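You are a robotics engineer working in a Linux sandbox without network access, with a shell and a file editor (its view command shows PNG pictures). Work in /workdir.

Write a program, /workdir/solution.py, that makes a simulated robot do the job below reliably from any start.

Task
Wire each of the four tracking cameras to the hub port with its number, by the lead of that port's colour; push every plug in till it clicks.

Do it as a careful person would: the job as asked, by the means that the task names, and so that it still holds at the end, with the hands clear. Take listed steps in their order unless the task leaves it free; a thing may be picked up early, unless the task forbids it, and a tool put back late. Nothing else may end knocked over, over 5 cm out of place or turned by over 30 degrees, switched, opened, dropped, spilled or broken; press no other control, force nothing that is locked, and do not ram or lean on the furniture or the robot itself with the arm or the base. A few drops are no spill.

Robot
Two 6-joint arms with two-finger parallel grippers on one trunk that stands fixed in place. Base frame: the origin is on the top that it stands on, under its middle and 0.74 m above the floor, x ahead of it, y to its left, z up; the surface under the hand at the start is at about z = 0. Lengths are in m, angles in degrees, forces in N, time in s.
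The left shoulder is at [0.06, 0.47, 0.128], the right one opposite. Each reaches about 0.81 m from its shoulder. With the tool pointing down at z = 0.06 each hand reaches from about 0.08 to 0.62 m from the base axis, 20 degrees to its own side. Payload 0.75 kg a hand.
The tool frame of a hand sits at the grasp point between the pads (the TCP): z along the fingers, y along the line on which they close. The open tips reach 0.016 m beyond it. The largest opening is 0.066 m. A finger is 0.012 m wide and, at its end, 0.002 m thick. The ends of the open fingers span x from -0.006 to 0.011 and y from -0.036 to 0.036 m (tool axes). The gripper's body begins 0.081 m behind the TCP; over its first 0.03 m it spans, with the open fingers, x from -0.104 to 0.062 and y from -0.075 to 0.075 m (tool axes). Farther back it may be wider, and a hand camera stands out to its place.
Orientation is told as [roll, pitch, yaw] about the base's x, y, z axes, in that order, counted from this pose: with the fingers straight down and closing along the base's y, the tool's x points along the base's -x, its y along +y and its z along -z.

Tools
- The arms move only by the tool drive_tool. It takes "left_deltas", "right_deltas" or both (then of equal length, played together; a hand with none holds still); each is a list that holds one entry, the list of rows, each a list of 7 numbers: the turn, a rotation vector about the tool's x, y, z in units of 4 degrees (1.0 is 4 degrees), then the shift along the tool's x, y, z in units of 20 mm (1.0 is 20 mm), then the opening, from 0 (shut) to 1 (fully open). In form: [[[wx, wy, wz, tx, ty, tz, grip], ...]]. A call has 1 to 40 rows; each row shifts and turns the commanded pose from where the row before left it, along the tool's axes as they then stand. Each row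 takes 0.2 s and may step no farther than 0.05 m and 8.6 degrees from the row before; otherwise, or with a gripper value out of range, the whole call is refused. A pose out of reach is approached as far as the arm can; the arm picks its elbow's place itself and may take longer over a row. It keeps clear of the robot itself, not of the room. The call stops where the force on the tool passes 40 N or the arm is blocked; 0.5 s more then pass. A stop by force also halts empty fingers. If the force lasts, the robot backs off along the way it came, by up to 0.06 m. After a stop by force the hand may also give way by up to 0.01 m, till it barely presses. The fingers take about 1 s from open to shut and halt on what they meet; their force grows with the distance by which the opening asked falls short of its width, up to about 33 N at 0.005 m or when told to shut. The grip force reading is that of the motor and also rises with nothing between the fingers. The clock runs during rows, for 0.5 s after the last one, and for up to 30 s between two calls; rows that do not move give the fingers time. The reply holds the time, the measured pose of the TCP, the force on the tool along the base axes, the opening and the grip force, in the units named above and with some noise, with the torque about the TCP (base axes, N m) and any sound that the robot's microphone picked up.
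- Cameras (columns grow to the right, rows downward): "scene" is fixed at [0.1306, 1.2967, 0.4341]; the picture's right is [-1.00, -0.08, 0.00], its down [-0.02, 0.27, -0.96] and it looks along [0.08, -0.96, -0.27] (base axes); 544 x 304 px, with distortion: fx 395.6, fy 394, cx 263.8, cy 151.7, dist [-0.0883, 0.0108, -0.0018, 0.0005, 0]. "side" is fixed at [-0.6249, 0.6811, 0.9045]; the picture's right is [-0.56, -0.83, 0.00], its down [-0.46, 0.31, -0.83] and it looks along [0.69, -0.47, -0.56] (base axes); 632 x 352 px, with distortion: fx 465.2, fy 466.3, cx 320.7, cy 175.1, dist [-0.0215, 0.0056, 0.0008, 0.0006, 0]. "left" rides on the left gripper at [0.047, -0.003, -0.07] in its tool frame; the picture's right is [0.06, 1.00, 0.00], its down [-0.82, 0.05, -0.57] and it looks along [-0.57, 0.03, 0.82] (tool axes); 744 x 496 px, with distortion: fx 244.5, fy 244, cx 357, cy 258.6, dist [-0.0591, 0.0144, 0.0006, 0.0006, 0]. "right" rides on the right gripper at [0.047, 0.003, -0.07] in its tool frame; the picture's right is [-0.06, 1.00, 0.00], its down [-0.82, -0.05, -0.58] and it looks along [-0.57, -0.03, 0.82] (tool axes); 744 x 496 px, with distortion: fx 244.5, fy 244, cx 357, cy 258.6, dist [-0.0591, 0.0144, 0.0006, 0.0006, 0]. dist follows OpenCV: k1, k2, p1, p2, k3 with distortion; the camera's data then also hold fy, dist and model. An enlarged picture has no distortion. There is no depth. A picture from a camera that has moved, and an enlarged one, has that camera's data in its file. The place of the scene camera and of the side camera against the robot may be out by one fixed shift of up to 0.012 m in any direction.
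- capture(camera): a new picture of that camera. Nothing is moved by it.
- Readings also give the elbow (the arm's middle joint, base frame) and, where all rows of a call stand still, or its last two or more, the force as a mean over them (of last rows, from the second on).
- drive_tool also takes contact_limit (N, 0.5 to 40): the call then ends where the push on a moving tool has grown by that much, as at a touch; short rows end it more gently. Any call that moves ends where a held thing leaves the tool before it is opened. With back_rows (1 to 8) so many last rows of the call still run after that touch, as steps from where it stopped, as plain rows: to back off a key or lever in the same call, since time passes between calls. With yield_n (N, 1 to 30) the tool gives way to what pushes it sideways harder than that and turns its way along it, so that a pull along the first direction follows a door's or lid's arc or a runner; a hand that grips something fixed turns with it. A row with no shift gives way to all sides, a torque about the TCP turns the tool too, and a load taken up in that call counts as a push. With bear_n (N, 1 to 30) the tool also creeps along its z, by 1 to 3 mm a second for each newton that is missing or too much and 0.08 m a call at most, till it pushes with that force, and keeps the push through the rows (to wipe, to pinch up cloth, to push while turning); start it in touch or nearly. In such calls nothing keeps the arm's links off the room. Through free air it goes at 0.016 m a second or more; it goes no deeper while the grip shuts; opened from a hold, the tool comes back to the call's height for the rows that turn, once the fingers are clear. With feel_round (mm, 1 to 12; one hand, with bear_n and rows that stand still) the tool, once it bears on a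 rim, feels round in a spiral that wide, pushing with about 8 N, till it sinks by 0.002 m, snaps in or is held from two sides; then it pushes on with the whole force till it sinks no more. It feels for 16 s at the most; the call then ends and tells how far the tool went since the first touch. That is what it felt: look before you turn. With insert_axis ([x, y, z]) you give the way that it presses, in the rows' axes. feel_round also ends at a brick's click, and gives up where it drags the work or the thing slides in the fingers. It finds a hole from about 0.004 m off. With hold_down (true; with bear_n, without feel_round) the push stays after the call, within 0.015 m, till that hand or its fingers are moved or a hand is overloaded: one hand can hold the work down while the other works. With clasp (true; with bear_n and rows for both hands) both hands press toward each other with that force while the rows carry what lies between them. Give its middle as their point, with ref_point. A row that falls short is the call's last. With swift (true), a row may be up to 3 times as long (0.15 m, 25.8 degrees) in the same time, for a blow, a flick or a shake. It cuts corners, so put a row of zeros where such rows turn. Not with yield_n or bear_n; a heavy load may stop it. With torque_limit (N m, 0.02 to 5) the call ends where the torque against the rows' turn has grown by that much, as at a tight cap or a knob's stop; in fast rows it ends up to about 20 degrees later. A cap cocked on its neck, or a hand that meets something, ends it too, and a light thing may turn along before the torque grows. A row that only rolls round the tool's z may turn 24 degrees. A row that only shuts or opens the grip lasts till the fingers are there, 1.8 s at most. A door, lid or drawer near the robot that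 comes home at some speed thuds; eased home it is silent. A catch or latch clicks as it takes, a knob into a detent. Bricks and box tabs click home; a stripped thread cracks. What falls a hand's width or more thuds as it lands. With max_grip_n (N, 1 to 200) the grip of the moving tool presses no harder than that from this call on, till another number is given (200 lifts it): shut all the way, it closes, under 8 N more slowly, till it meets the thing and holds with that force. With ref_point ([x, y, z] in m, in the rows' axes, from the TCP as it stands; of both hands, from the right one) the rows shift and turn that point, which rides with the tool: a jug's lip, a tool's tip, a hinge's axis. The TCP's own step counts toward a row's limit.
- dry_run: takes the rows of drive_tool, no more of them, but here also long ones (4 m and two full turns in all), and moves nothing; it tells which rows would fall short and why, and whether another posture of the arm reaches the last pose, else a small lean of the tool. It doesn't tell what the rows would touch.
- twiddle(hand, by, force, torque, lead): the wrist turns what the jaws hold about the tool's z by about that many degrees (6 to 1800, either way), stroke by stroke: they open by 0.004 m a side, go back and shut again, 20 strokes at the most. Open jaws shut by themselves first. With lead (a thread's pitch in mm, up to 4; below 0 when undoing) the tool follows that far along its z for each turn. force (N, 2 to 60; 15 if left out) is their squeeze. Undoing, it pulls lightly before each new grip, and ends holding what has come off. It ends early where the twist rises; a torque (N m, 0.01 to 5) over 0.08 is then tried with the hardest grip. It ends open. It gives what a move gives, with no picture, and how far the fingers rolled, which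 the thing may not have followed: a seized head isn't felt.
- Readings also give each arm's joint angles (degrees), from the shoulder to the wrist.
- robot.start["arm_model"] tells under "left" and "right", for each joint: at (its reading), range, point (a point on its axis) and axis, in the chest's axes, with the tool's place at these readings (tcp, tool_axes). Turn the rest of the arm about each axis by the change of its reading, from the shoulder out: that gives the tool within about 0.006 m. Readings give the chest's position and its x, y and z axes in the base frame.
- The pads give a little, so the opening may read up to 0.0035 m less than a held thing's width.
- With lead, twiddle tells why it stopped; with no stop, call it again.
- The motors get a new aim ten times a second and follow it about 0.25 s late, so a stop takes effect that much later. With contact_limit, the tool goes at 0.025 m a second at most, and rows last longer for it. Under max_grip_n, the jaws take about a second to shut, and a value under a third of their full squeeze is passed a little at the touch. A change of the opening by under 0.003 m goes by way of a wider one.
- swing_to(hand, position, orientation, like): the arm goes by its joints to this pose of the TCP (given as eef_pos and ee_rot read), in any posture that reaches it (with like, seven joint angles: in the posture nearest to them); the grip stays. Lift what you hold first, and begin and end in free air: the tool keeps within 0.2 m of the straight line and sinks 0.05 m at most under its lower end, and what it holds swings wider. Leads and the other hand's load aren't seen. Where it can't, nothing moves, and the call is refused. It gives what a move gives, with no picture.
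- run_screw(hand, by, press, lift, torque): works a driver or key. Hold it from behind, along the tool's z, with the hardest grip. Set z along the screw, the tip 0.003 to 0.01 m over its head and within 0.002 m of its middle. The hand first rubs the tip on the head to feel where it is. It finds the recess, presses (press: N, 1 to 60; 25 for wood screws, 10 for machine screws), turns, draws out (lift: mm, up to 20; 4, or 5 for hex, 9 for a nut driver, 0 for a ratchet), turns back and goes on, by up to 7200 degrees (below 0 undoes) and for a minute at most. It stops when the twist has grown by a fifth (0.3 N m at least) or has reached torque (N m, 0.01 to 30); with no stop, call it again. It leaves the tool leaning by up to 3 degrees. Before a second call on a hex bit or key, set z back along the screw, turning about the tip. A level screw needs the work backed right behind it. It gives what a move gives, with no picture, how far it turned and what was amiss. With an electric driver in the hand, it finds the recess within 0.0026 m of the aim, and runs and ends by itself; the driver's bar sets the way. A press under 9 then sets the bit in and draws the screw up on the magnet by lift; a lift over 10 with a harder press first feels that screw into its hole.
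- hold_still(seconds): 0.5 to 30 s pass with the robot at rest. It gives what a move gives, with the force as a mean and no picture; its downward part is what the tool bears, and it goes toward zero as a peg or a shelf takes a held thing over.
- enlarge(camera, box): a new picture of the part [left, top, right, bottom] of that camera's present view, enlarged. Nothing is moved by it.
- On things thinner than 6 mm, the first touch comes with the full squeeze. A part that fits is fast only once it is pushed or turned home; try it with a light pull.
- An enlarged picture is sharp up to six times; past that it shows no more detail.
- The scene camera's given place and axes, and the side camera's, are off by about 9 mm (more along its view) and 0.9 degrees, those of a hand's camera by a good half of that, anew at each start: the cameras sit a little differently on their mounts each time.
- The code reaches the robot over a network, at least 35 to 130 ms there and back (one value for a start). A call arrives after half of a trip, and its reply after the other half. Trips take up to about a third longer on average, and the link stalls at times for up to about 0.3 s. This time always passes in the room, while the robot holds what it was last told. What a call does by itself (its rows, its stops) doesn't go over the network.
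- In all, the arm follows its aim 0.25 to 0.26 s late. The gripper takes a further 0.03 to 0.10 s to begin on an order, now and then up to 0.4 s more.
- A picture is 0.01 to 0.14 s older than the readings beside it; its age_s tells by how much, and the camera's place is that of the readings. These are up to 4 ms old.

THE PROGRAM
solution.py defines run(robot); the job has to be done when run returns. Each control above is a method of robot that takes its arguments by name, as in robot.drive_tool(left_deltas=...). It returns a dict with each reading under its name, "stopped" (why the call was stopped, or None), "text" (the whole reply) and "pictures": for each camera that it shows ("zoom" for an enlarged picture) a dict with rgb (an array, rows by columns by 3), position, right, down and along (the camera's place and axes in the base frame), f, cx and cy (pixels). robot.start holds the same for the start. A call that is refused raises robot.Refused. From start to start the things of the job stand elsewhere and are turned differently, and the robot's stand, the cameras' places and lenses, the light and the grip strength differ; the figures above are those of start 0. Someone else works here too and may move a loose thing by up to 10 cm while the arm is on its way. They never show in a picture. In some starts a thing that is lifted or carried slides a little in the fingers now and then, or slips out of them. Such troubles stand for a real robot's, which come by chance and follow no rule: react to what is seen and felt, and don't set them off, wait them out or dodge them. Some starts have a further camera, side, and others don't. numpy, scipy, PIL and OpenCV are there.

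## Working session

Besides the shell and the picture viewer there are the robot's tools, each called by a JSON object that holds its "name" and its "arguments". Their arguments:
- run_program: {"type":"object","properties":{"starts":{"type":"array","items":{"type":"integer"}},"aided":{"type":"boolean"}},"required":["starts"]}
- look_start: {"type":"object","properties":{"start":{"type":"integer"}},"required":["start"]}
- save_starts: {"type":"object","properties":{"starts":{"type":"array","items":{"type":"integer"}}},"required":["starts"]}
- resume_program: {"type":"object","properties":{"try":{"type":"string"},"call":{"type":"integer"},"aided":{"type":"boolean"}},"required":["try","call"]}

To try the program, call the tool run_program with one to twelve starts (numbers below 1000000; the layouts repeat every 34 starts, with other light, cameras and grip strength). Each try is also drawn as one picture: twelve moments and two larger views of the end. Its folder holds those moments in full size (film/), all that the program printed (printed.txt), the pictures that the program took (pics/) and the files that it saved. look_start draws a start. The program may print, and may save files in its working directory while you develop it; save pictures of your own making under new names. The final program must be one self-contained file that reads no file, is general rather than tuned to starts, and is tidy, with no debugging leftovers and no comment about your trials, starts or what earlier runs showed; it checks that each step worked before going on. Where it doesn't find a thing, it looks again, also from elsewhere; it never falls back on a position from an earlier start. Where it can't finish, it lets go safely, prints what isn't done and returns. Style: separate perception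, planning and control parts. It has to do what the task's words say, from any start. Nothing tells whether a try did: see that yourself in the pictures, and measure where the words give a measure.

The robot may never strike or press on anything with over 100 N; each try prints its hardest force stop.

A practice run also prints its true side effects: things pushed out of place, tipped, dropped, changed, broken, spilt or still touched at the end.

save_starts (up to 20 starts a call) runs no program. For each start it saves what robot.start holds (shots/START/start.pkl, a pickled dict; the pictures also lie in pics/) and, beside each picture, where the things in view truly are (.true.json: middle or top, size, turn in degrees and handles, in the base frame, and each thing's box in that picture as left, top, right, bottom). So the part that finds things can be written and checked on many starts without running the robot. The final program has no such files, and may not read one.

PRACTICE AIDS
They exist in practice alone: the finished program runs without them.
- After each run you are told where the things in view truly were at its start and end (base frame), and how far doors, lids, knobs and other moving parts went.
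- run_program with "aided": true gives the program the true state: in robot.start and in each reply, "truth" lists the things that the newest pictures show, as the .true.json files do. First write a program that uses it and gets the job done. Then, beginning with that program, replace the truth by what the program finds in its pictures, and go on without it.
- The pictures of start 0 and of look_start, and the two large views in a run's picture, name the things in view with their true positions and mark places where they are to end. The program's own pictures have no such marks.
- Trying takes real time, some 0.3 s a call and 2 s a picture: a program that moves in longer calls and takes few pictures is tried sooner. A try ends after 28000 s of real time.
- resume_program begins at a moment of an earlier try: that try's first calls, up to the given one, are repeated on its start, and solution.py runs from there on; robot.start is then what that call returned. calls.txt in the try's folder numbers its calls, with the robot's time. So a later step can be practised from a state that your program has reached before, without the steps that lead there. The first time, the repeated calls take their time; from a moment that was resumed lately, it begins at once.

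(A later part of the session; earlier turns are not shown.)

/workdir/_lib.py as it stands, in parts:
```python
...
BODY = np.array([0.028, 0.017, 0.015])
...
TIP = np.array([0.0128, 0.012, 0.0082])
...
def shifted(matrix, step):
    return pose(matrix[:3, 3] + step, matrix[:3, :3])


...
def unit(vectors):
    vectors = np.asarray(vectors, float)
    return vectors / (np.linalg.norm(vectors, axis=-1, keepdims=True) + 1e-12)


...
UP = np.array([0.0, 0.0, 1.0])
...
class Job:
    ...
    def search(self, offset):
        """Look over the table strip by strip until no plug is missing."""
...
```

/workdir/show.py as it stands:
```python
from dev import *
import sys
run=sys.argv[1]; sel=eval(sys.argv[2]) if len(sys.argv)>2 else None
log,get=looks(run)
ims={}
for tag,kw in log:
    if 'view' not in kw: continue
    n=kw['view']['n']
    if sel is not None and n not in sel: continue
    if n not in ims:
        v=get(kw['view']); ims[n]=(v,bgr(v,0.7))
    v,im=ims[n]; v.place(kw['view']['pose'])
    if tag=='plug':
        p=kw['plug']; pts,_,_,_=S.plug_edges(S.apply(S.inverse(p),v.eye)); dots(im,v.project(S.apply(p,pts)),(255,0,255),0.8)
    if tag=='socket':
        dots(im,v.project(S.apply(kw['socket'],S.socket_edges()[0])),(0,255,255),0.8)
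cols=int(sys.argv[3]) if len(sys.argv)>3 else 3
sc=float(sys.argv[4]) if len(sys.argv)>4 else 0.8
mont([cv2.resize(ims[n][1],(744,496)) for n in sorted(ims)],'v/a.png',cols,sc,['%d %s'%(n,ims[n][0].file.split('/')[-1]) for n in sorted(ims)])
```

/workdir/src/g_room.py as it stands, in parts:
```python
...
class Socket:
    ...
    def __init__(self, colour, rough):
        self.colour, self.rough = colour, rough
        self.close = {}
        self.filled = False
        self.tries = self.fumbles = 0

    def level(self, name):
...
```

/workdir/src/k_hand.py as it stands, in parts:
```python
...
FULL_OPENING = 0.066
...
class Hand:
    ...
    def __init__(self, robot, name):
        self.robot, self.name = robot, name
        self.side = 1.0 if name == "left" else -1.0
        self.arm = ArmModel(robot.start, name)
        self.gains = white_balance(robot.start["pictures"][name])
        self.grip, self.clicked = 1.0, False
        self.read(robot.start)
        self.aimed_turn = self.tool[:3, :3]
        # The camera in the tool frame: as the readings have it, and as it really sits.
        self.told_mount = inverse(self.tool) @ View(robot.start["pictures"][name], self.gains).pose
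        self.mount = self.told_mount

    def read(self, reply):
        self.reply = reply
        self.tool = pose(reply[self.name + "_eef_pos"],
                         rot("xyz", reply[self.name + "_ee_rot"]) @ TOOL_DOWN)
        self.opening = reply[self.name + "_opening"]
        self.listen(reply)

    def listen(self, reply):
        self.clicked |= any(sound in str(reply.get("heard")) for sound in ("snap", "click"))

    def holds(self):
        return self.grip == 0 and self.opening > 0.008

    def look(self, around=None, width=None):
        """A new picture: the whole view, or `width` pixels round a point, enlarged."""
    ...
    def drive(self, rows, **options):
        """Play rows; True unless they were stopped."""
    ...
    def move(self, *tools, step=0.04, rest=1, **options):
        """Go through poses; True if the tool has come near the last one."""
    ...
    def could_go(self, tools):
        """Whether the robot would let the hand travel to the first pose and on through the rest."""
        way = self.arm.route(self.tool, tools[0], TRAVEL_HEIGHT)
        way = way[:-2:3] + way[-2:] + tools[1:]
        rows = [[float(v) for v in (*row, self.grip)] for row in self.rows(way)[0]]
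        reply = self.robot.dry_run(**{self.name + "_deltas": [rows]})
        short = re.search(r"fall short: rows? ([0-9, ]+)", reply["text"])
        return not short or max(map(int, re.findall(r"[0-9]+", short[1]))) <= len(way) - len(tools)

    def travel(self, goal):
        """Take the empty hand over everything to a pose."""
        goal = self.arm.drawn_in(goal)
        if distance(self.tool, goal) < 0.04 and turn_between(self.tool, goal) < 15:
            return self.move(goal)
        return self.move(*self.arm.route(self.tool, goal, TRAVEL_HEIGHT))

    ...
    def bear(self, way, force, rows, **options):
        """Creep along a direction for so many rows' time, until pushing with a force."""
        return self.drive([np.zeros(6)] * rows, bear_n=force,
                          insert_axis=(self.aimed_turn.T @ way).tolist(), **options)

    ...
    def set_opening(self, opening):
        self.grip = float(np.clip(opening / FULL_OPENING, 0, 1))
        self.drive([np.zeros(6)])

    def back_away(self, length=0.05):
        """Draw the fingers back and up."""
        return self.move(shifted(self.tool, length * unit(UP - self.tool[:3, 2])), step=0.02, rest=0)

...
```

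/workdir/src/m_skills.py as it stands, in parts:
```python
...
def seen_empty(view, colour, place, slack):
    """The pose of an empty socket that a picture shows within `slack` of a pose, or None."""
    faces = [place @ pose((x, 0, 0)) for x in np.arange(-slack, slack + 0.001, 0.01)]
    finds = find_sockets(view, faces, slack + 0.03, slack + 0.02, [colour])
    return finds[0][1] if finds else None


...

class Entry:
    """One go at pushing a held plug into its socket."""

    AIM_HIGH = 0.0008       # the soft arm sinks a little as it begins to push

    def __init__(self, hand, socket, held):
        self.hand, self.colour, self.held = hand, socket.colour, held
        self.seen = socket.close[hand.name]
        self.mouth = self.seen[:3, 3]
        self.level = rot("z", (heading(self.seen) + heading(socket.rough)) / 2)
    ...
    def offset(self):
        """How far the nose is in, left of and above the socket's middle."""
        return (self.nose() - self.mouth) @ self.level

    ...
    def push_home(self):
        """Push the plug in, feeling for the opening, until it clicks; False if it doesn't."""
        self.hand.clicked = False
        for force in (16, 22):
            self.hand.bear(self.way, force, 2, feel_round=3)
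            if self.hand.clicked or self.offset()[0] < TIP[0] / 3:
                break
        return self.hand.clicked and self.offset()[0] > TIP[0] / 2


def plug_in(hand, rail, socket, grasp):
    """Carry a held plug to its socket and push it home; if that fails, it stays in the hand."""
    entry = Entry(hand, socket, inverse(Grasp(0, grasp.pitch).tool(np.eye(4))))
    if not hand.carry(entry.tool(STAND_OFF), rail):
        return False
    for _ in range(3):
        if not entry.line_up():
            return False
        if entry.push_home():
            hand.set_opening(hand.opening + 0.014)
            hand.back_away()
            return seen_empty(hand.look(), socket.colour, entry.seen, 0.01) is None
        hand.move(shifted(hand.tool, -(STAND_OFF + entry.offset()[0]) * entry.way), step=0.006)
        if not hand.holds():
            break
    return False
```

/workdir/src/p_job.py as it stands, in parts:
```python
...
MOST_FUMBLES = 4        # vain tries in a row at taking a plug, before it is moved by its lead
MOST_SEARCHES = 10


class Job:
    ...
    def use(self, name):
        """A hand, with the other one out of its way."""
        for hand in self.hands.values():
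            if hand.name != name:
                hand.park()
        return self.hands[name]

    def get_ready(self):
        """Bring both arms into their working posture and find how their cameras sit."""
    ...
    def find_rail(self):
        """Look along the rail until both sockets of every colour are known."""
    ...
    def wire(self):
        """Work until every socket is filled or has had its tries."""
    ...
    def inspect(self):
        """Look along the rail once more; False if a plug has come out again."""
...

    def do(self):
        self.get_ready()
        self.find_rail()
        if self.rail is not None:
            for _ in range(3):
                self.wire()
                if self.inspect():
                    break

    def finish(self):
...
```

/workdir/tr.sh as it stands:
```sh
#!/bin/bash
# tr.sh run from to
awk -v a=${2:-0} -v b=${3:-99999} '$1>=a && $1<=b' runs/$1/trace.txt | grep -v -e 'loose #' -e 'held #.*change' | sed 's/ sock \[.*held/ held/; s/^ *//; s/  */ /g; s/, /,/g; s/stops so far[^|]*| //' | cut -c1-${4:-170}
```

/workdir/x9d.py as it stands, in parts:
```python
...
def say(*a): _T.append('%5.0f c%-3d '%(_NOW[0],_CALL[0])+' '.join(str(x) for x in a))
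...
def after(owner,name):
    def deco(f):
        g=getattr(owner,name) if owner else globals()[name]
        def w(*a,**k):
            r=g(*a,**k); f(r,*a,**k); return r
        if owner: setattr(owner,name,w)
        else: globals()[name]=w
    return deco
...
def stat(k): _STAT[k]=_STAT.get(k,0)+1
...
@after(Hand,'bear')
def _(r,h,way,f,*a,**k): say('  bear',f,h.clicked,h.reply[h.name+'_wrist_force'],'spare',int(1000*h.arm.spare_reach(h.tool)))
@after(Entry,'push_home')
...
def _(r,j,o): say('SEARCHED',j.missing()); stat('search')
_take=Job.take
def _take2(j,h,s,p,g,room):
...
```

```bash
cd /workdir && for r in 019_start0 019_start2; do grep -E 'PROBE| home' runs/$r/trace.txt | python3 -c "
import sys,re
line=''
for l in sys.stdin:
    m=re.search(r'PROBE (\w+) (-?\d+) (\S+) (\[.*?\]) (\[.*?\]) (\w+)',l)
    if m:
        a,b=eval(m[4]),eval(m[5])
        if not line: line=m[1][0]+' '+m[2].rjust(4)
        line+=' | %4.1f>%4.1f d%4.1f%s'%(a[2],b[2],b[0],'*'*(m[6]=='True'))
    else: print(line,' '.join(l.split()[3:])); line=''
"; done; grep -B6 -A3 -E 'passed its limit|blocked' runs/019_start2/trace.txt | cut -c1-220
```

```text
l  417 | -2.3>-3.3 d-1.2 | -1.6>-0.3 d 0.6 | -0.1> 0.6 d-0.3 |  1.4> 1.1 d-1.6 |  3.4> 3.6 d-0.5 True [13.5, -0.9, -2.7]
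r -140 | -2.9>-2.4 d 0.1 | -1.1>-1.5 d 0.8 |  0.5> 0.1 d 0.9 |  1.7> 1.8 d 0.5 |  3.4> 4.1 d-0.5 True [13.4, 4.0, -2.7]
l   98 | -2.6>-2.3 d 1.1* | -1.2>-1.5 d 0.6* | -2.2>-1.2 d-0.5* |  2.0> 2.0 d 0.5* |  2.6> 2.1 d 0.4* True [13.1, -2.1, -1.1]
l  288 | -2.0>-1.6 d-0.5* | -1.0>-1.0 d-0.0* |  0.4> 0.6 d-0.2* |  2.2>-0.5 d-2.6* |  2.9> 3.8 d-1.0* True [14.1, -1.0, -2.2]
r -270 | -2.3>-6.0 d-2.8* | -1.5>-1.5 d-1.0* |  0.0>-0.6 d 0.4* |  1.7> 1.3 d-0.4* |  3.1> 3.6 d-0.3* True [13.6, -0.6, -1.9]
l  148 | -2.6>-3.2 d 0.5* | -0.6>-0.6 d 0.3* | -0.0>-0.2 d-0.1* |  1.1> 0.9 d 0.7* |  3.6> 2.0 d 0.3* True [13.8, -1.4, -3.7]
l   48 | -2.7>-3.2 d 0.5* | -1.6>-1.9 d 0.2* | -1.2> 0.1 d 0.4* |  1.8> 2.8 d 0.2* |  3.0> 2.6 d 0.4* True [13.0, -2.3, -1.9]
l   -1 | -3.1>-2.1 d-0.6* | -1.1>-0.9 d 0.8* | -0.1> 0.3 d 0.5* |  1.5> 2.4 d-0.1* |  2.5> 2.1 d 0.0* True [13.4, -1.8, -2.9]
r -378 | -1.6>-2.5 d-0.0 | -1.2>-1.3 d-0.2 |  0.2>-0.1 d 1.1 |  1.9> 1.7 d-0.8 |  2.8> 2.3 d-1.1 True [13.5, -0.0, -1.3]
l  326 | -2.9>-2.5 d-0.5 | -0.7>-0.6 d-0.1 | -1.0>-1.0 d 0.4 |  1.3> 1.3 d-0.6 |  2.8> 2.6 d-1.1 True [12.8, -1.9, -1.9]
r  -61 | -2.7>-3.5 d 1.6* | -1.4>-2.1 d 1.1* | -0.3>-0.1 d 0.4* |  1.4> 1.9 d 0.1* |  3.5> 2.9 d 0.2* True [13.4, 0.9, -1.9]
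r  -11 | -2.1>-2.3 d 1.3* | -0.7>-0.1 d 1.6* |  0.4> 0.7 d 2.3* |  1.7> 2.0 d 0.5* |  2.8> 2.9 d 0.8* True [14.4, 1.1, -2.0]
l  194 | -3.0>-3.0 d 0.1* | -1.1>-2.3 d 0.1* |  0.3>-0.7 d 0.5* |  2.1> 2.4 d-0.2* |  2.7> 2.6 d 0.8* True [12.9, -2.0, -1.7]
l   62 | -2.4>-3.3 d-0.1* | -1.5>-1.4 d 0.0* | -0.4>-1.7 d-1.1* |  1.9> 1.4 d 0.4* |  2.7> 3.2 d 0.0* True [12.8, -3.2, -1.8]
r -251 | -1.9>-1.7 d-0.2* | -2.0>-1.0 d-0.8* | -0.0>-0.2 d 0.6* |  1.6> 1.5 d 0.4* |  3.7> 3.0 d 0.2* True [14.4, 0.7, -2.6]
r -114 | -1.7>-2.1 d 1.2* | -2.7>-2.6 d-0.3* | -1.5>-0.4 d 1.1* |  0.8>-0.7 d 0.7* |  1.7> 2.5 d 0.5* |  2.5> 3.6 d 0.7* True [13.0, 0.3, -1.1]
  462 c420   held #110 change [0.1, -0.0, -0.2] [0, -1, 0]
  462 c420   sight True off [-34.7, 0.3, 3.0] sock [475.8, -12.0, 29.2] [-1, 3, 0] held [3.9, -0.0, 16.6] [-179, -32, 180]
  464 c422   held #111 change [-0.0, -0.0, 0.1] [0, 1, 0]
  464 c422   sight True off [-33.7, -1.3, 1.2] sock [475.6, -11.8, 29.4] [-1, 3, 0] held [3.9, -0.0, 16.4] [-179, -33, 180]
  466 c424   sight True off [-15.2, 2.4, 11.9] sock [475.6, -11.8, 29.4] [-1, 3, 0] held [3.9, -0.0, 16.4] [-179, -33, 180]
  470 c428   lined True [-4.9, 0.6, 1.3]
  474 c429     ! right the right tool went since the first touch: [0.0127, -0.0008, -0.002] | heard: snap | stopped in row 2 (right hand): the force on the tool passed its limit at 40 N 
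  474 c429   bear 16 True [1.2, 1.9, -0.4] spare 16
  474 c429   home True [14.4, 1.1, -2.0]
  477 c432   sockets #113 []
```

```bash
cd /workdir && for f in runs/01[2-9]*/trace.txt; do echo $f $(grep -o 'heard: [a-z, ]*' $f | sort | uniq -c | tr '\n' ' ') home $(grep -c 'home True' $f); done | sed 's/  */ /g; s/runs.//; s/.trace.txt//'
```

```text
014_start0 1 heard: snap 3 heard: snap home 7
014_start1 3 heard: snap 2 heard: snap home 6
014_start19 3 heard: snap home 4
014_start3 2 heard: snap 2 heard: snap home 5
018_start0 8 heard: snap home 8
018_start1 8 heard: snap home 8
018_start19 1 heard: pop 9 heard: snap home 9
018_start3 8 heard: snap home 8
019_start0 8 heard: snap home 8
019_start2 8 heard: snap home 8
```

```bash
cd /workdir && python3 - <<'E'
def sub(f,a,b):
    s=open(f).read(); assert s.count(a)==1,(f,a,s.count(a)); open(f,'w').write(s.replace(a,b))
sub('src/k_hand.py','''        self.grip, self.clicked = 1.0, False
''','''        self.grip = 1.0
        self.clicks = self.pops = 0
''')
sub('src/k_hand.py','''        self.clicked |= any(sound in str(reply.get("heard")) for sound in ("snap", "click"))
''','''        """Count the sounds of a plug's catch taking and letting go."""
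        self.clicks += len(re.findall("snap|click", str(reply.get("heard"))))
        self.pops += len(re.findall("pop", str(reply.get("heard"))))
''')
sub('src/k_hand.py','''        short = re.search(''','''        self.listen(reply)
        short = re.search(''')
sub('src/m_skills.py','''        self.hand.clicked = False
        for force in (16, 22):
            self.hand.bear(self.way, force, 2, feel_round=3)
            if self.hand.clicked or self.offset()[0] < TIP[0] / 3:
                break
        return self.hand.clicked and self.offset()[0] > TIP[0] / 2
''','''        clicks = self.hand.clicks
        for force in (16, 22):
            self.hand.bear(self.way, force, 2, feel_round=3)
            if self.hand.clicks > clicks or self.offset()[0] < TIP[0] / 3:
                break
        return self.hand.clicks > clicks
''')
sub('src/m_skills.py','''            hand.set_opening(hand.opening + 0.014)
            hand.back_away()
            return seen_empty(hand.look(), socket.colour, entry.seen, 0.01) is None
''','''            socket.pushed_by, socket.pushed_at = hand.name, hand.tool
            hand.set_opening(RELEASE)
            hand.back_away()
            return seen_empty(hand.look(), socket.colour, entry.seen, 0.01) is None
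''')
sub('src/m_skills.py','''class Entry:
''','''RELEASE = BODY[1] + 0.013


class Entry:
''')
s=open('src/m_skills.py').read().rstrip('\n')+'''


def push_again(hand, socket):
    """Take hold of a plug where it was let go and push it once more; False if none is there."""
    way = socket.rough[:3, 0]
    tool = shifted(socket.pushed_at, -0.004 * way)
    away = unit(UP - tool[:3, 2])
    hand.grip = RELEASE / FULL_OPENING
    hand.travel(shifted(tool, 0.05 * away))
    for lift in (0.025, 0.012, 0.005, 0):
        hand.move(shifted(tool, lift * away), step=0.01, rest=0)
    hand.set_opening(0)
    there = hand.holds()
    if there:
        hand.bear(way, 16, 2)
    hand.set_opening(RELEASE)
    hand.back_away()
    return there


'''
open('src/m_skills.py','w').write(s)
sub('src/g_room.py','''        self.filled = False
''','''        self.filled = False
        self.pushed_by = self.pushed_at = None
''')
sub('src/p_job.py','''    def do(self):
        self.get_ready()
        self.find_rail()
        if self.rail is not None:
            for _ in range(3):
                self.wire()
                if self.inspect():
                    break
''','''    def unlatched(self):
        """How many of the plugs that seem to be in have, by the sounds, left their catches."""
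        return (sum(socket.filled for socket in self.rail.sockets)
                - sum(hand.clicks - hand.pops for hand in self.hands.values()))

    def do(self):
        self.get_ready()
        self.find_rail()
        for _ in range(MOST_ROUNDS if self.rail else 0):
            self.wire()
            if self.inspect():
                if self.unlatched() <= 0:
                    break
                for socket in self.rail.sockets:
                    if socket.filled and self.unlatched() > 0:
                        socket.filled = push_again(self.use(socket.pushed_by), socket)
''')
sub('src/p_job.py','MOST_SEARCHES = 10\n','MOST_SEARCHES = 10\nMOST_ROUNDS = 5         # of wiring and checking\n')
sub('dbg.py',"say('  bear',f,h.clicked,","say('  bear',f,h.clicks,")
s=open('dbg.py').read()
s=s.replace("_take=Job.take","""@after(None,'push_again')
def _(r,h,s): say('PUSHED AGAIN',s.colour,r,h.clicks,h.pops); stat('again')
@after(Hand,'listen')
def _(r,h,reply):
    if reply.get('heard') and 'snap' not in str(reply['heard']): stat(str(reply['heard']))
_take=Job.take""")
open('dbg.py','w').write(s)
E
cat > x9.py <<'E'
# test of push_again: pull the 3rd and 7th plug out a little after the click
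_push=Entry.push_home; _cnt=[0]
def push(e):
    r=_push(e)
    if r:
        _cnt[0]+=1
        if _cnt[0] in (3,7):
            p=e.hand.pops; start=e.hand.tool
            for i in range(12):
                e.hand.drive([np.r_[0,0,0,e.hand.aimed_turn.T@(-e.way*0.0025)/0.02]])
                say('PULL',np.round(e.offset()*1000,1).tolist(),e.hand.pops,e.hand.reply[e.hand.name+'_wrist_force'])
                if e.hand.pops>p: break
            e.hand.tool=start
    return r
Entry.push_home=push
E
cat dbg.py x9.py > x9d.py; python3 mk.py x9d.py
```

```text
(no output)
```

{"name": "run_program", "arguments": {"starts": [5]}}

```text
start 5: the program ran to its end; ended at 1881 s after 1298 calls; force stops 0; side effects: none; picture: runs/020_start5/film.png
truly, at the start (base frame, m): blue lead middle [0.282, -0.133, 0.004]; blue plug middle [0.286, 0.184, 0.008], turned 5.0 degrees; blue plug middle [0.273, -0.453, 0.008], turned 178.0 degrees; red lead middle [0.199, 0.01, 0.003]; red plug middle [0.203, 0.332, 0.008], turned -1.0 degrees; red plug middle [0.197, -0.311, 0.008], turned 179.0 degrees; green lead middle [0.315, 0.16, 0.005]; green plug middle [0.321, 0.479, 0.008], turned 0.0 degrees; green plug middle [0.363, -0.151, 0.008], turned -156.0 degrees; yellow lead middle [0.351, -0.059, 0.003]; yellow plug middle [0.389, 0.26, 0.008], turned -7.0 degrees; yellow plug middle [0.312, -0.378, 0.008], turned 173.0 degrees
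truly, at the end (base frame, m): blue lead middle [0.265, -0.056, 0.014]; blue plug middle [0.383, -0.006, 0.013], turned -74.0 degrees; blue plug middle [0.411, -0.195, 0.034], turned -90.0 degrees; red lead middle [0.247, 0.135, 0.018]; red plug middle [0.411, 0.235, 0.034], turned -90.0 degrees; red plug middle [0.408, 0.097, 0.034], turned -94.0 degrees; green lead middle [0.239, 0.168, 0.01]; green plug middle [0.411, 0.365, 0.034], turned -90.0 degrees; green plug middle [0.326, 0.007, 0.017], turned -81.0 degrees; yellow lead middle [0.271, -0.129, 0.014]; yellow plug middle [0.409, 0.046, 0.034], turned -93.0 degrees; yellow plug middle [0.411, -0.325, 0.034], turned -90.0 degrees
Not done: the green lead has 1 of its 2 plugs in.
Not done: the blue lead has 1 of its 2 plugs in.
{'search': 8, 'take': 71, 'down': 19, 'in': 10, 'miss': 6, 'short': 9, 'pop': 4, 'notsit': 2, 'dry': 8, 'heldfail': 2, 'pull': 11, 'gripfail': 19, 'pullfail': 7, 'cameout': 2, 'out': 1}
```

```bash
cd /workdir && ./tr.sh 020_start5 0 900 | grep -E 'TASK|shift|pull|FAIL|home|NOT|cover|SEARCH|INSP|lined False|in False|EMPTY|pop|AGAIN' | cut -c1-130
```

```text
50 c28 SEARCHED []
50 c28 TASK yellow socket y 53 plug [398.4,252.0,7.5] [0,0,82] gap 11 tries 0 
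50 c28 shift ('left','grasp(-90,28,0)','[300.0,140.0,7.5] [0,0,82]')
71 c46 TASK green socket y 3 plug [361.7,-147.0,7.5] [0,0,-62] gap 53 tries 0 
79 c50 TASK green socket y 3 plug [361.7,-147.0,7.5] [0,0,-62] gap 53 tries 0 
107 c73 home True [14.5,-0.9,-2.6]
109 c76 TASK green socket y 352 plug [330.5,472.7,7.5] [0,0,90] gap 76 tries 0 
116 c80 TASK green socket y 352 plug [330.5,472.7,7.5] [0,0,90] gap 76 tries 0 
156 c100 home False [2.7,-1.6,-4.1]
169 c111 home True [14.4,-0.1,-3.0]
172 c114 TASK yellow socket y -316 plug [323.6,-377.0,7.5] [0,0,-92] gap 95 tries 0 
177 c118 TASK yellow socket y -316 plug [323.6,-377.0,7.5] [0,0,-92] gap 95 tries 0 
203 c138 home True [14.2,-1.4,-1.6]
208 c144 ! right heard: pop
210 c147 STILL EMPTY
210 c147 TASK yellow socket y 53 plug [252.0,116.0,7.5] [0,0,82] gap 160 tries 1 
216 c151 TASK yellow socket y 53 plug [252.0,116.0,7.5] [0,0,82] gap 160 tries 1 
220 c153 TASK yellow socket y 53 plug [246.0,143.1,2.2] [3,8,145] gap 165 tries 2 
220 c153 shift ('left','grasp(180,25,0)','[280.0,180.0,2.2] [0,0,97]')
243 c170 TASK yellow socket y 53 plug [296.0,188.0,7.5] [0,0,97] gap 115 tries 3 
280 c190 home False [0.6,-13.1,3.0]
297 c203 home True [13.9,-0.1,-2.0]
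299 c206 TASK red socket y 224 plug [208.6,321.3,7.5] [0,0,88] gap 200 tries 0 
302 c210 TASK red socket y 224 plug [208.6,321.3,7.5] [0,0,88] gap 200 tries 0 
329 c233 home True [15.0,0.4,-1.4]
332 c236 TASK red socket y 85 plug [205.6,-306.9,7.5] [0,0,-89] gap 212 tries 0 
335 c238 shift ('right','grasp(0,25,0)','[200.0,-200.0,7.5] [0,0,-89]')
355 c256 TASK red socket y 85 plug [200.0,-200.0,3.9] [0,0,-89] gap 216 tries 1 
364 c260 TASK red socket y 85 plug [200.0,-200.0,3.9] [0,0,-89] gap 216 tries 1 
368 c262 TASK red socket y 85 plug [197.2,-215.6,5.0] [0,-3,-52] gap 219 tries 2 
382 c274 held NOT FOUND #72
382 c274 lined False [-46.4,-0.3,19.5]
391 c282 TASK red socket y 85 plug [293.0,82.7,7.4] [0,0,1] gap 119 tries 3 
393 c284 TASK blue socket y -46 plug [293.2,174.3,7.5] [0,0,92] gap 118 tries 0 
401 c288 TASK blue socket y -46 plug [293.2,174.3,7.5] [0,0,92] gap 118 tries 0 
410 c292 TASK red socket y 85 plug [290.3,81.8,4.8] [0,2,30] gap 122 tries 4 
439 c315 home True [15.5,-0.0,-1.2]
441 c318 TASK blue socket y -183 plug [288.2,-453.0,7.5] [0,0,-90] gap 131 tries 0 
448 c323 TASK blue socket y -183 plug [288.2,-453.0,7.5] [0,0,-90] gap 131 tries 0 
476 c346 home True [13.9,-1.2,-0.9]
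481 c353 ! right heard: pop
484 c356 STILL EMPTY
484 c356 TASK blue socket y -46 plug [217.7,192.3,7.5] [0,0,99] gap 193 tries 1 
492 c360 TASK blue socket y -46 plug [194.0,259.4,7.5] [0,0,130] gap 216 tries 2 
492 c360 shift ('left','grasp(180,10,0)','[200.0,200.0,7.5] [0,0,87]')
516 c378 TASK blue socket y -46 plug [192.0,200.0,5.3] [0,0,87] gap 218 tries 3 
525 c381 TASK blue socket y -46 plug [191.9,226.9,-3.7] [-7,2,103] gap 218 tries 4 
529 c385 closed in False [4.8,-6.1,22.2]
529 c385 TASK blue socket y -46 plug [192.8,221.7,0.9] [-3,3,102] gap 217 tries 5 
533 c389 closed in False [2.5,-9.7,15.2]
533 c389 TASK blue socket y -46 plug [192.9,221.2,1.1] [-3,3,102] gap 217 tries 6 
537 c393 closed in False [1.0,-9.4,16.1]
537 c393 TASK blue socket y -46 plug [191.7,220.7,1.2] [-2,3,103] gap 218 tries 7 
545 c396 pull 16 ('left','grasp(180,10,0)','[202.4,157.1,-3.3] [0,0,101]',[-0.04,-0.06,0.0])
563 c410 pulled True
580 c421 SEARCHED []
580 c421 TASK yellow socket y -316 plug [411.4,-478.5,7.5] [0,0,-69] gap 8 tries 1 
619 c441 home False [2.3,1.2,-6.2]
621 c443 lined False [-19.8,2.7,17.3]
630 c451 TASK blue socket y -183 plug [403.6,-224.2,7.5] [0,0,19] gap 13 tries 1 
630 c451 shift ('right','grasp(0,25,-15)','[300.0,-220.0,7.5] [0,0,19]')
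634 c455 covered
648 c468 TASK blue socket y -183 plug [300.0,-220.0,7.5] [0,0,19] gap 116 tries 2 
669 c489 home True [14.1,-1.3,-1.8]
672 c492 TASK yellow socket y -316 plug [288.1,-320.7,7.2] [0,0,1] gap 129 tries 2 
694 c512 home True [14.2,-1.5,-2.1]
696 c515 TASK blue socket y -46 plug [156.9,159.1,7.5] [0,0,118] gap 254 tries 8 
701 c517 covered
701 c517 TASK blue socket y -46 plug [153.3,179.0,-1.6] [-3,3,121] gap 257 tries 9 
703 c519 covered
705 c521 covered
741 c538 home False [-3.3,2.9,-1.6]
743 c540 held NOT FOUND #141
743 c540 lined False [-14.4,-13.4,11.4]
752 c548 TASK blue socket y -46 plug [310.5,-40.3,0.1] [0,0,1] gap 103 tries 10 
756 c551 ! right heard: pop
822 c594 SEARCHED ['blue']
863 c618 SEARCHED []
863 c618 TASK blue socket y -46 plug [403.5,91.7,7.5] [0,0,-13] gap 8 tries 11 
863 c618 shift None
870 c621 pull 7 ('left','grasp(0,25,0)','[317.5,58.7,3.0] [0,0,0]',[-0.11,-0.03,0.0])
889 c636 pulled True
891 c638 TASK blue socket y -46 plug [342.1,39.3,7.5] [0,0,1] gap 70 tries 12 
891 c638 shift ('left','grasp(0,38,0)','[300.0,0.0,7.5] [0,0,1]')
```

View /workdir/runs/020_start5/film.png

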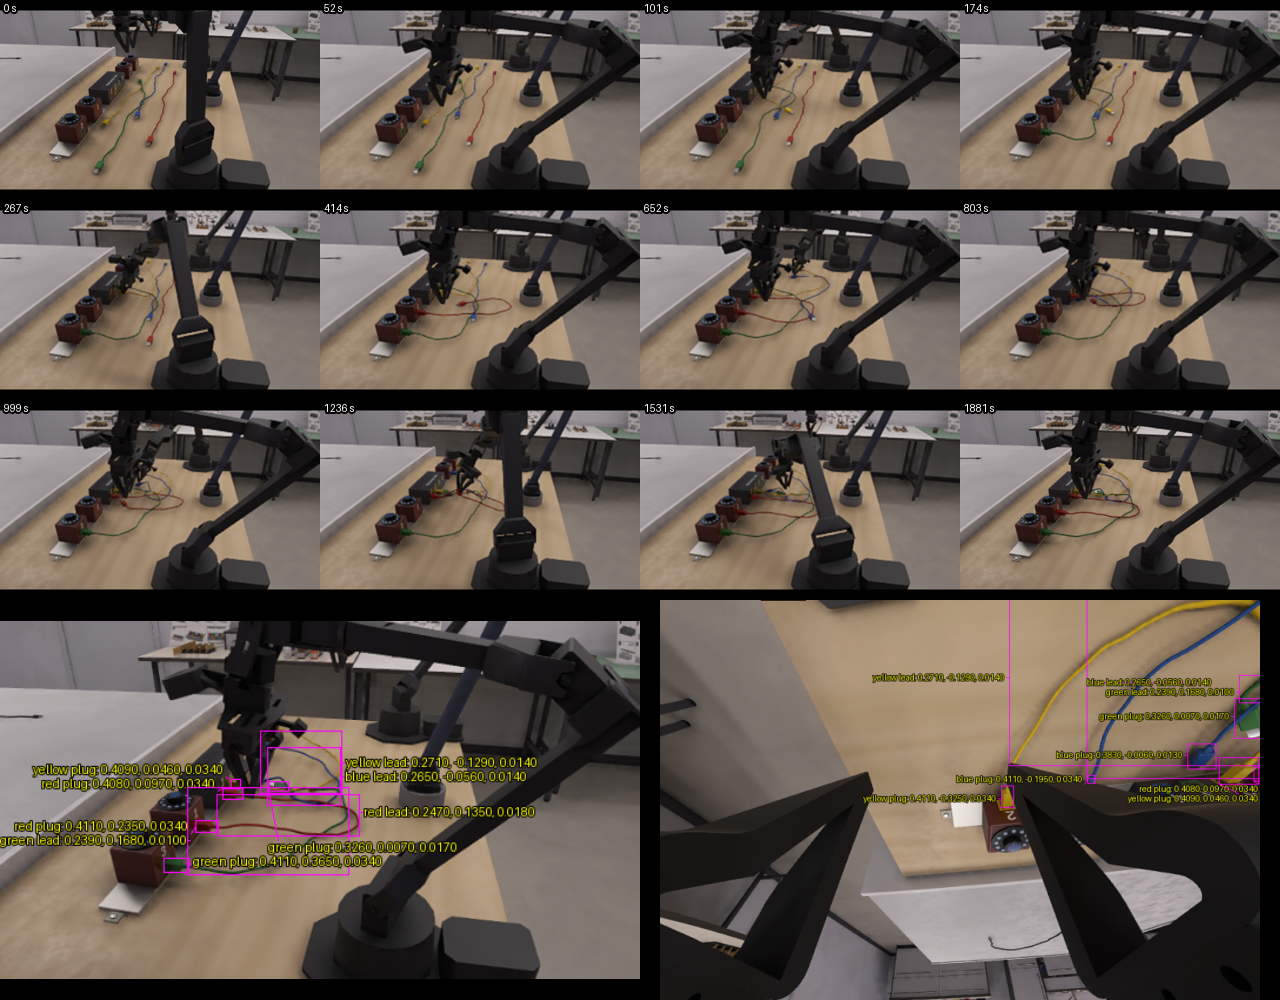

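```bash
cd /workdir && ./tr.sh 020_start5 700 760 | cut -c1-170; echo; ./tr.sh 020_start5 891 2000 | grep -E 'TASK|pull|FAIL|home|NOT|SEARCH|INSP|lined False|in False|EMPTY|pop|AGAIN|shut' | cut -c1-100 | sed 's/socket y //; s/ c[0-9]* / /' | head -90
```

```text
701 c517 lying #135 blue [153.3,179.0,-1.6] [-3,3,121] 0.64
701 c517 covered
701 c517 TASK blue socket y -46 plug [153.3,179.0,-1.6] [-3,3,121] gap 257 tries 9 
701 c517 take right grasp(0,31,0) clear 86
703 c519 lying #136 blue [154.1,177.9,-0.8] [-2,3,120] 0.69
703 c519 covered
705 c521 lying #137 blue [152.8,176.6,0.1] [-3,3,120] 0.64
705 c521 covered
709 c525 closed in True [-0.5,0.7,-2.8]
710 c526 shut 0.0159
716 c529 sight True off [-50.1,1.2,1.2] held [10.4,-0.4,20.7] [-179,-51,179]
718 c531 sight True off [-30.0,1.4,3.9] held [13.1,-0.1,16.1] [173,-58,-173]
720 c533 sight True off [-19.6,3.4,1.6] held [13.1,-0.1,16.1] [173,-58,-173]
723 c537 lined True [-4.8,-0.6,1.5]
741 c538 ! right the right tool went since the first touch: [0.0002,0.0003,-0.0006]
741 c538 bear 16 5 [-9.8,4.7,-7.5] spare 156
741 c538 home False [-3.3,2.9,-1.6]
743 c539 ! move short right [375.0,-65.4,66.2] [-178,57,-170] wanted [347.7,-51.1,54.7] [-177,56,-167]
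743 c540 held NOT FOUND #141
743 c540 sight False off [-14.4,-13.4,11.4] held [13.1,-0.1,16.1] [173,-58,-173]
743 c540 lined False [-14.4,-13.4,11.4]
752 c548 set down [303.1,-40.4,12.3] [-180,31,-179]
752 c548 TASK blue socket y -46 plug [310.5,-40.3,0.1] [0,0,1] gap 103 tries 10 
752 c548 take right grasp(0,25,0) clear 37
753 c550 lying #143 blue [354.6,-68.2,-9.5] [1,-1,-85] 0.21
756 c551 ! right heard: pop

891 TASK blue -46 plug [342.1,39.3,7.5] [0,0,1] gap 70 tries 12 
902 shut 0.0159
911 TASK blue -46 plug [300.0,-48.0,7.5] [0,0,1] gap 114 tries 13 
926 shut 0.0159
966 home False [21.6,8.1,10.2]
969 lined False [-17.6,-32.6,4.5]
978 TASK blue -46 plug [294.5,-64.3,7.5] [0,0,1] gap 119 tries 14 
980 TASK blue -46 plug [364.8,-75.4,11.4] [23,22,1] gap 49 tries 15 
987 shut 0.0195
989 GRIP FAILED
989 TASK blue -46 plug [358.9,-79.4,14.1] [25,23,1] gap 55 tries 16 
997 shut 0.0202
999 GRIP FAILED
999 TASK blue -46 plug [357.9,-83.7,14.3] [25,24,-3] gap 56 tries 17 
1002 closed in False [-7.8,3.3,27.5]
1002 TASK blue -46 plug [357.1,-87.4,13.2] [22,25,-7] gap 57 tries 18 
1006 pull 52 ('right','grasp(0,-10,0)','[316.5,-67.2,8.7] [0,0,142]',[-0.06,0.03,0.0])
1018 shut 0.0
1020 pulled False
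1027 TASK blue -46 plug [361.0,-85.8,7.5] [0,0,-17] gap 53 tries 19 
1031 closed in False [-6.1,3.8,27.5]
1031 TASK blue -46 plug [355.9,-90.0,12.0] [23,24,-7] gap 58 tries 20 
1041 shut 0.0159
1047 lined False [-41.8,5.0,-1.1]
1055 TASK blue -46 plug [294.5,-56.3,7.5] [0,0,1] gap 119 tries 21 
1059 TASK blue -46 plug [329.2,-88.1,7.5] [0,0,-25] gap 85 tries 22 
1068 shut 0.0205
1070 GRIP FAILED
1070 TASK blue -46 plug [321.4,-95.2,13.7] [29,24,-14] gap 93 tries 23 
1078 shut 0.0194
1080 GRIP FAILED
1080 TASK blue -46 plug [324.3,-101.0,9.4] [24,16,-21] gap 90 tries 24 
1083 closed in False [-6.2,4.7,26.7]
1083 TASK blue -46 plug [321.6,-103.4,12.4] [24,25,-23] gap 93 tries 25 
1087 pull 69 ('right','grasp(0,10,0)','[294.3,-74.3,7.9] [0,0,140]',[-0.02,0.07,0.0])
1099 shut 0.0027
1106 pulled True
1140 SEARCHED []
1140 TASK blue -46 plug [389.0,-7.3,7.5] [0,0,39] gap 24 tries 26 
1157 shut 0.0325
1158 ! left heard: pop
1158 GRIP FAILED
1158 TASK blue -46 plug [390.8,-16.6,5.5] [-8,-5,42] gap 23 tries 27 
1160 TASK blue -46 plug [396.1,-40.0,-19.0] [5,1,36] gap 18 tries 28 
1168 TASK blue -46 plug [402.4,29.1,-21.8] [-11,0,-161] gap 10 tries 29 
1177 pull 24 ('right','grasp(0,-10,-15)','[333.3,-57.8,-26.3] [0,0,162]',[-0.11,-0.03,0.0])
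1187 pulled False
1216 INSPECTED False
1223 SEARCHED []
1223 TASK red 224 plug [370.1,95.9,7.5] [0,0,-59] gap 42 tries 1 
1234 shut 0.0267
1243 TASK red 224 plug [300.0,120.0,6.8] [0,0,-59] gap 112 tries 2 
1248 TASK red 224 plug [311.3,119.2,6.7] [3,-10,-64] gap 100 tries 3 
1255 shut 0.0163
1260 lined False [-51.7,0.6,2.0]
1268 TASK red 224 plug [286.8,215.7,7.0] [0,0,1] gap 123 tries 4 
1277 shut 0.0159
1280 lined False [-51.5,1.3,19.7]
1289 TASK red 224 plug [286.8,215.7,6.9] [0,0,1] gap 123 tries 5 
1297 shut 0.0159
1314 home True [15.1,0.1,-2.3]
1335 INSPECTED False
1366 SEARCHED []
1366 TASK green 3 plug [404.7,-16.2,7.5] [0,0,0] gap 9 tries 1 
1374 pull 0 None
1390 SEARCHED []
1390 TASK green 3 plug [392.0,2.6,7.5] [0,0,-7] gap 21 tries 2 
1400 shut 0.0159
1409 TASK green 3 plug [300.0,-8.0,5.9] [0,0,-7] gap 113 tries 3 
1425 shut 0.0157
1470 home False [17.3,2.2,-2.1]
1472 lined False [-33.9,4.1,8.7]
1482 TASK green 3 plug [308.4,-8.4,6.4] [0,0,1] gap 105 tries 4 
1484 TASK green 3 plug [325.3,-2.1,15.1] [6,-21,29] gap 88 tries 5 
1487 TASK green 3 plug [309.5,-9.5,27.8] [0,7,-148] gap 104 tries 6 
1500 TASK green 3 plug [330.7,-7.5,7.5] [0,0,23] gap 83 tries 7 
1505 closed in False [-2.2,0.1,20.6]
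1505 TASK green 3 plug [312.7,-10.5,31.1] [-1,-12,33] gap 101 tries 8 
1515 pull 28 ('left','grasp(0,10,0)','[268.6,-3.4,26.6] [0,0,169]',[-0.02,0.07,0.0])
1534 shut 0.0
1536 pulled False
1543 TASK green 3 plug [330.2,-6.0,7.5] [0,0,25] gap 83 tries 9 
1554 shut 0.0
1556 GRIP FAILED
1556 TASK green 3 plug [308.1,-10.9,30.4] [-3,-8,33] gap 105 tries 10 
1564 shut 0.0
1566 GRIP FAILED
1566 TASK green 3 plug [307.0,-11.6,27.4] [-1,-11,32] gap 106 tries 11 
1574 shut 0.0
1576 GRIP FAILED
```

```bash
cd /workdir && python3 show.py runs/020_start5 '[134,135,136,137,138,139,140,141,142,143,144,145]' 4 0.5
```

```text
(no output)
```

View /workdir/v/a.png

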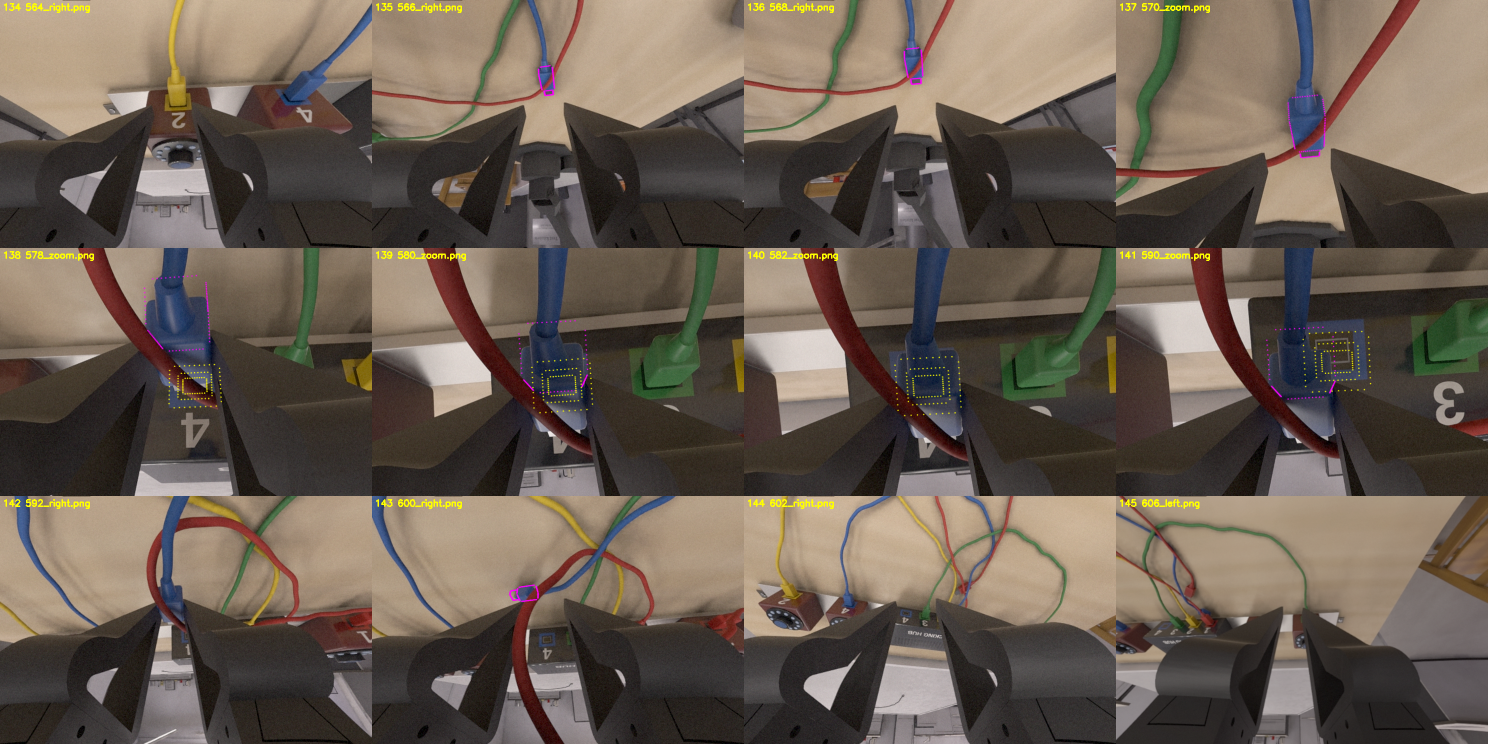

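```bash
cd /workdir && grep -E 'PULL' runs/020_start5/trace.txt | cut -c1-100; ./tr.sh 020_start5 911 970 | cut -c1-150;  ./tr.sh 020_start5 1425 1473 | cut -c1-150; grep -E '^ *(98[0-7]|115[0-9]|155[0-9]|145[0-9]|143[0-9]|93[0-9]) ' runs/020_start5/trace.txt | grep -o '#[0-9]*' | tr '\n' ' '; ./tr.sh 020_start5 516 534 | cut -c1-150
```

```text
  204 c139 PULL [14.2, -1.4, -1.6] 0 [5.7, 3.0, -0.2]
  204 c140 PULL [14.0, -1.4, -1.4] 0 [13.1, 5.4, -4.3]
  205 c141 PULL [12.4, -1.8, -1.3] 0 [15.0, 4.9, -5.4]
  206 c142 PULL [11.1, -1.8, -1.4] 0 [15.5, 4.4, -5.3]
  207 c143 PULL [6.6, -1.8, -1.7] 0 [9.6, 3.4, -2.6]
  208 c144 PULL [2.8, -1.4, -1.7] 1 [7.5, 3.8, -3.7]
  477 c347 PULL [13.8, -1.3, -0.8] 1 [6.6, 4.6, -2.9]
  478 c348 PULL [13.8, -1.2, -0.9] 1 [9.3, 7.3, -1.9]
  478 c349 PULL [13.7, -1.3, -0.9] 1 [12.6, 9.0, -3.2]
  479 c350 PULL [12.8, -1.4, -0.7] 1 [16.5, 9.9, -3.8]
  480 c351 PULL [11.1, -1.5, -0.8] 1 [15.9, 11.4, -5.4]
  481 c352 PULL [4.8, -1.0, -1.0] 1 [8.3, 5.0, -0.7]
  481 c353 PULL [-1.6, -1.4, -3.8] 2 [6.3, 6.6, -2.1]
911 c657 ! move short left [276.8,-43.6,44.4] [178,38,180] wanted [274.7,-50.4,71.1] [-180,39,-179]
911 c657 set down [291.3,-48.1,19.4] [180,38,-179]
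911 c657 TASK blue socket y -46 plug [300.0,-48.0,7.5] [0,0,1] gap 114 tries 13 
916 c658 take right grasp(0,25,0) clear 47
920 c660 lying #180 blue [313.0,-23.8,18.4] [0,18,-21] 0.82
920 c660 crowded
921 c662 lying #181 blue [312.8,-25.7,19.8] [2,19,-19] 0.84
921 c662 crowded
925 c666 closed in True [0.9,-0.3,-2.4]
926 c667 shut 0.0159
929 c670 sight True off [-49.0,6.2,3.3] held [0.8,-0.1,15.6] [-179,-42,179]
931 c672 sight True off [-26.5,3.2,16.3] held [-0.4,0.1,13.4] [-180,-28,179]
933 c674 sight True off [-19.9,-0.4,-4.0] held [-0.4,0.1,13.4] [-180,-28,179]
936 c678 lined True [-3.8,-0.2,1.4]
949 c679 ! right the right tool went since the first touch: [0.0205,0.004,0.0151] | stopped in row 2 (right hand): it sank and bears again,or is held 
949 c679 bear 16 5 [-0.3,-0.8,-0.3] spare 71
966 c680 ! right the right tool went since the first touch: [-0.001,-0.0061,-0.0037]
966 c680 bear 22 5 [-20.7,-6.0,2.7] spare 77
966 c680 home False [21.6,8.1,10.2]
969 c681 ! move short right [394.2,-84.4,51.9] [-180,24,-173] wanted [349.8,-50.0,59.4] [180,22,-170]
969 c682 sight True off [-17.6,-32.6,4.5] held [10.8,-0.4,-3.1] [-180,-50,180]
969 c682 lined False [-17.6,-32.6,4.5]
1425 c1005 shut 0.0157
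1428 c1008 sight True off [-46.1,-4.8,2.1] held [5.0,0.3,24.1] [-178,-30,-180]
1429 c1010 sight True off [-31.1,-4.7,-1.0] held [5.0,0.3,23.7] [-179,-30,-180]
1431 c1012 sight True off [-18.3,2.8,2.6] held [5.0,0.3,23.7] [-179,-30,-180]
1437 c1019 lined True [2.1,-1.3,4.2]
1454 c1020 ! left the left tool went since the first touch: [0.0034,0.0062,-0.0001]
1454 c1020 bear 16 5 [-22.2,16.5,-3.7] spare 38
1470 c1021 ! left the left tool went since the first touch: [0.0129,-0.0024,-0.0038] | stopped in row 2 (left hand): it sank and bears again,or is hel
1470 c1021 bear 22 5 [0.4,-1.2,0.2] spare 36
1470 c1021 home False [17.3,2.2,-2.1]
1472 c1023 sight True off [-33.9,4.1,8.7] held [1.6,-0.3,20.5] [177,-12,-179]
1472 c1023 lined False [-33.9,4.1,8.7]
#183 #187 #187 #188 #188 #189 #189 #294 #294 #295 #295 516 c378 set down [192.1,202.8,16.9] [180,10,87]
516 c378 TASK blue socket y -46 plug [192.0,200.0,5.3] [0,0,87] gap 218 tries 3 
520 c379 take right grasp(0,31,0) clear 82
525 c381 lying #98 blue [191.9,226.9,-3.7] [-7,2,103] 0.69
525 c381 crowded
525 c381 TASK blue socket y -46 plug [191.9,226.9,-3.7] [-7,2,103] gap 218 tries 4 
525 c381 take right grasp(0,42,0) clear 69
528 c383 lying #99 blue [192.8,221.7,0.9] [-3,3,102] 0.75
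528 c383 crowded
529 c385 closed in False [4.8,-6.1,22.2]
529 c385 TASK blue socket y -46 plug [192.8,221.7,0.9] [-3,3,102] gap 217 tries 5 
529 c385 take right grasp(0,42,0) clear 71
532 c387 lying #101 blue [192.9,221.2,1.1] [-3,3,102] 0.75
532 c387 crowded
533 c389 closed in False [2.5,-9.7,15.2]
533 c389 TASK blue socket y -46 plug [192.9,221.2,1.1] [-3,3,102] gap 217 tries 6 
533 c389 take right grasp(0,42,0) clear 71
```

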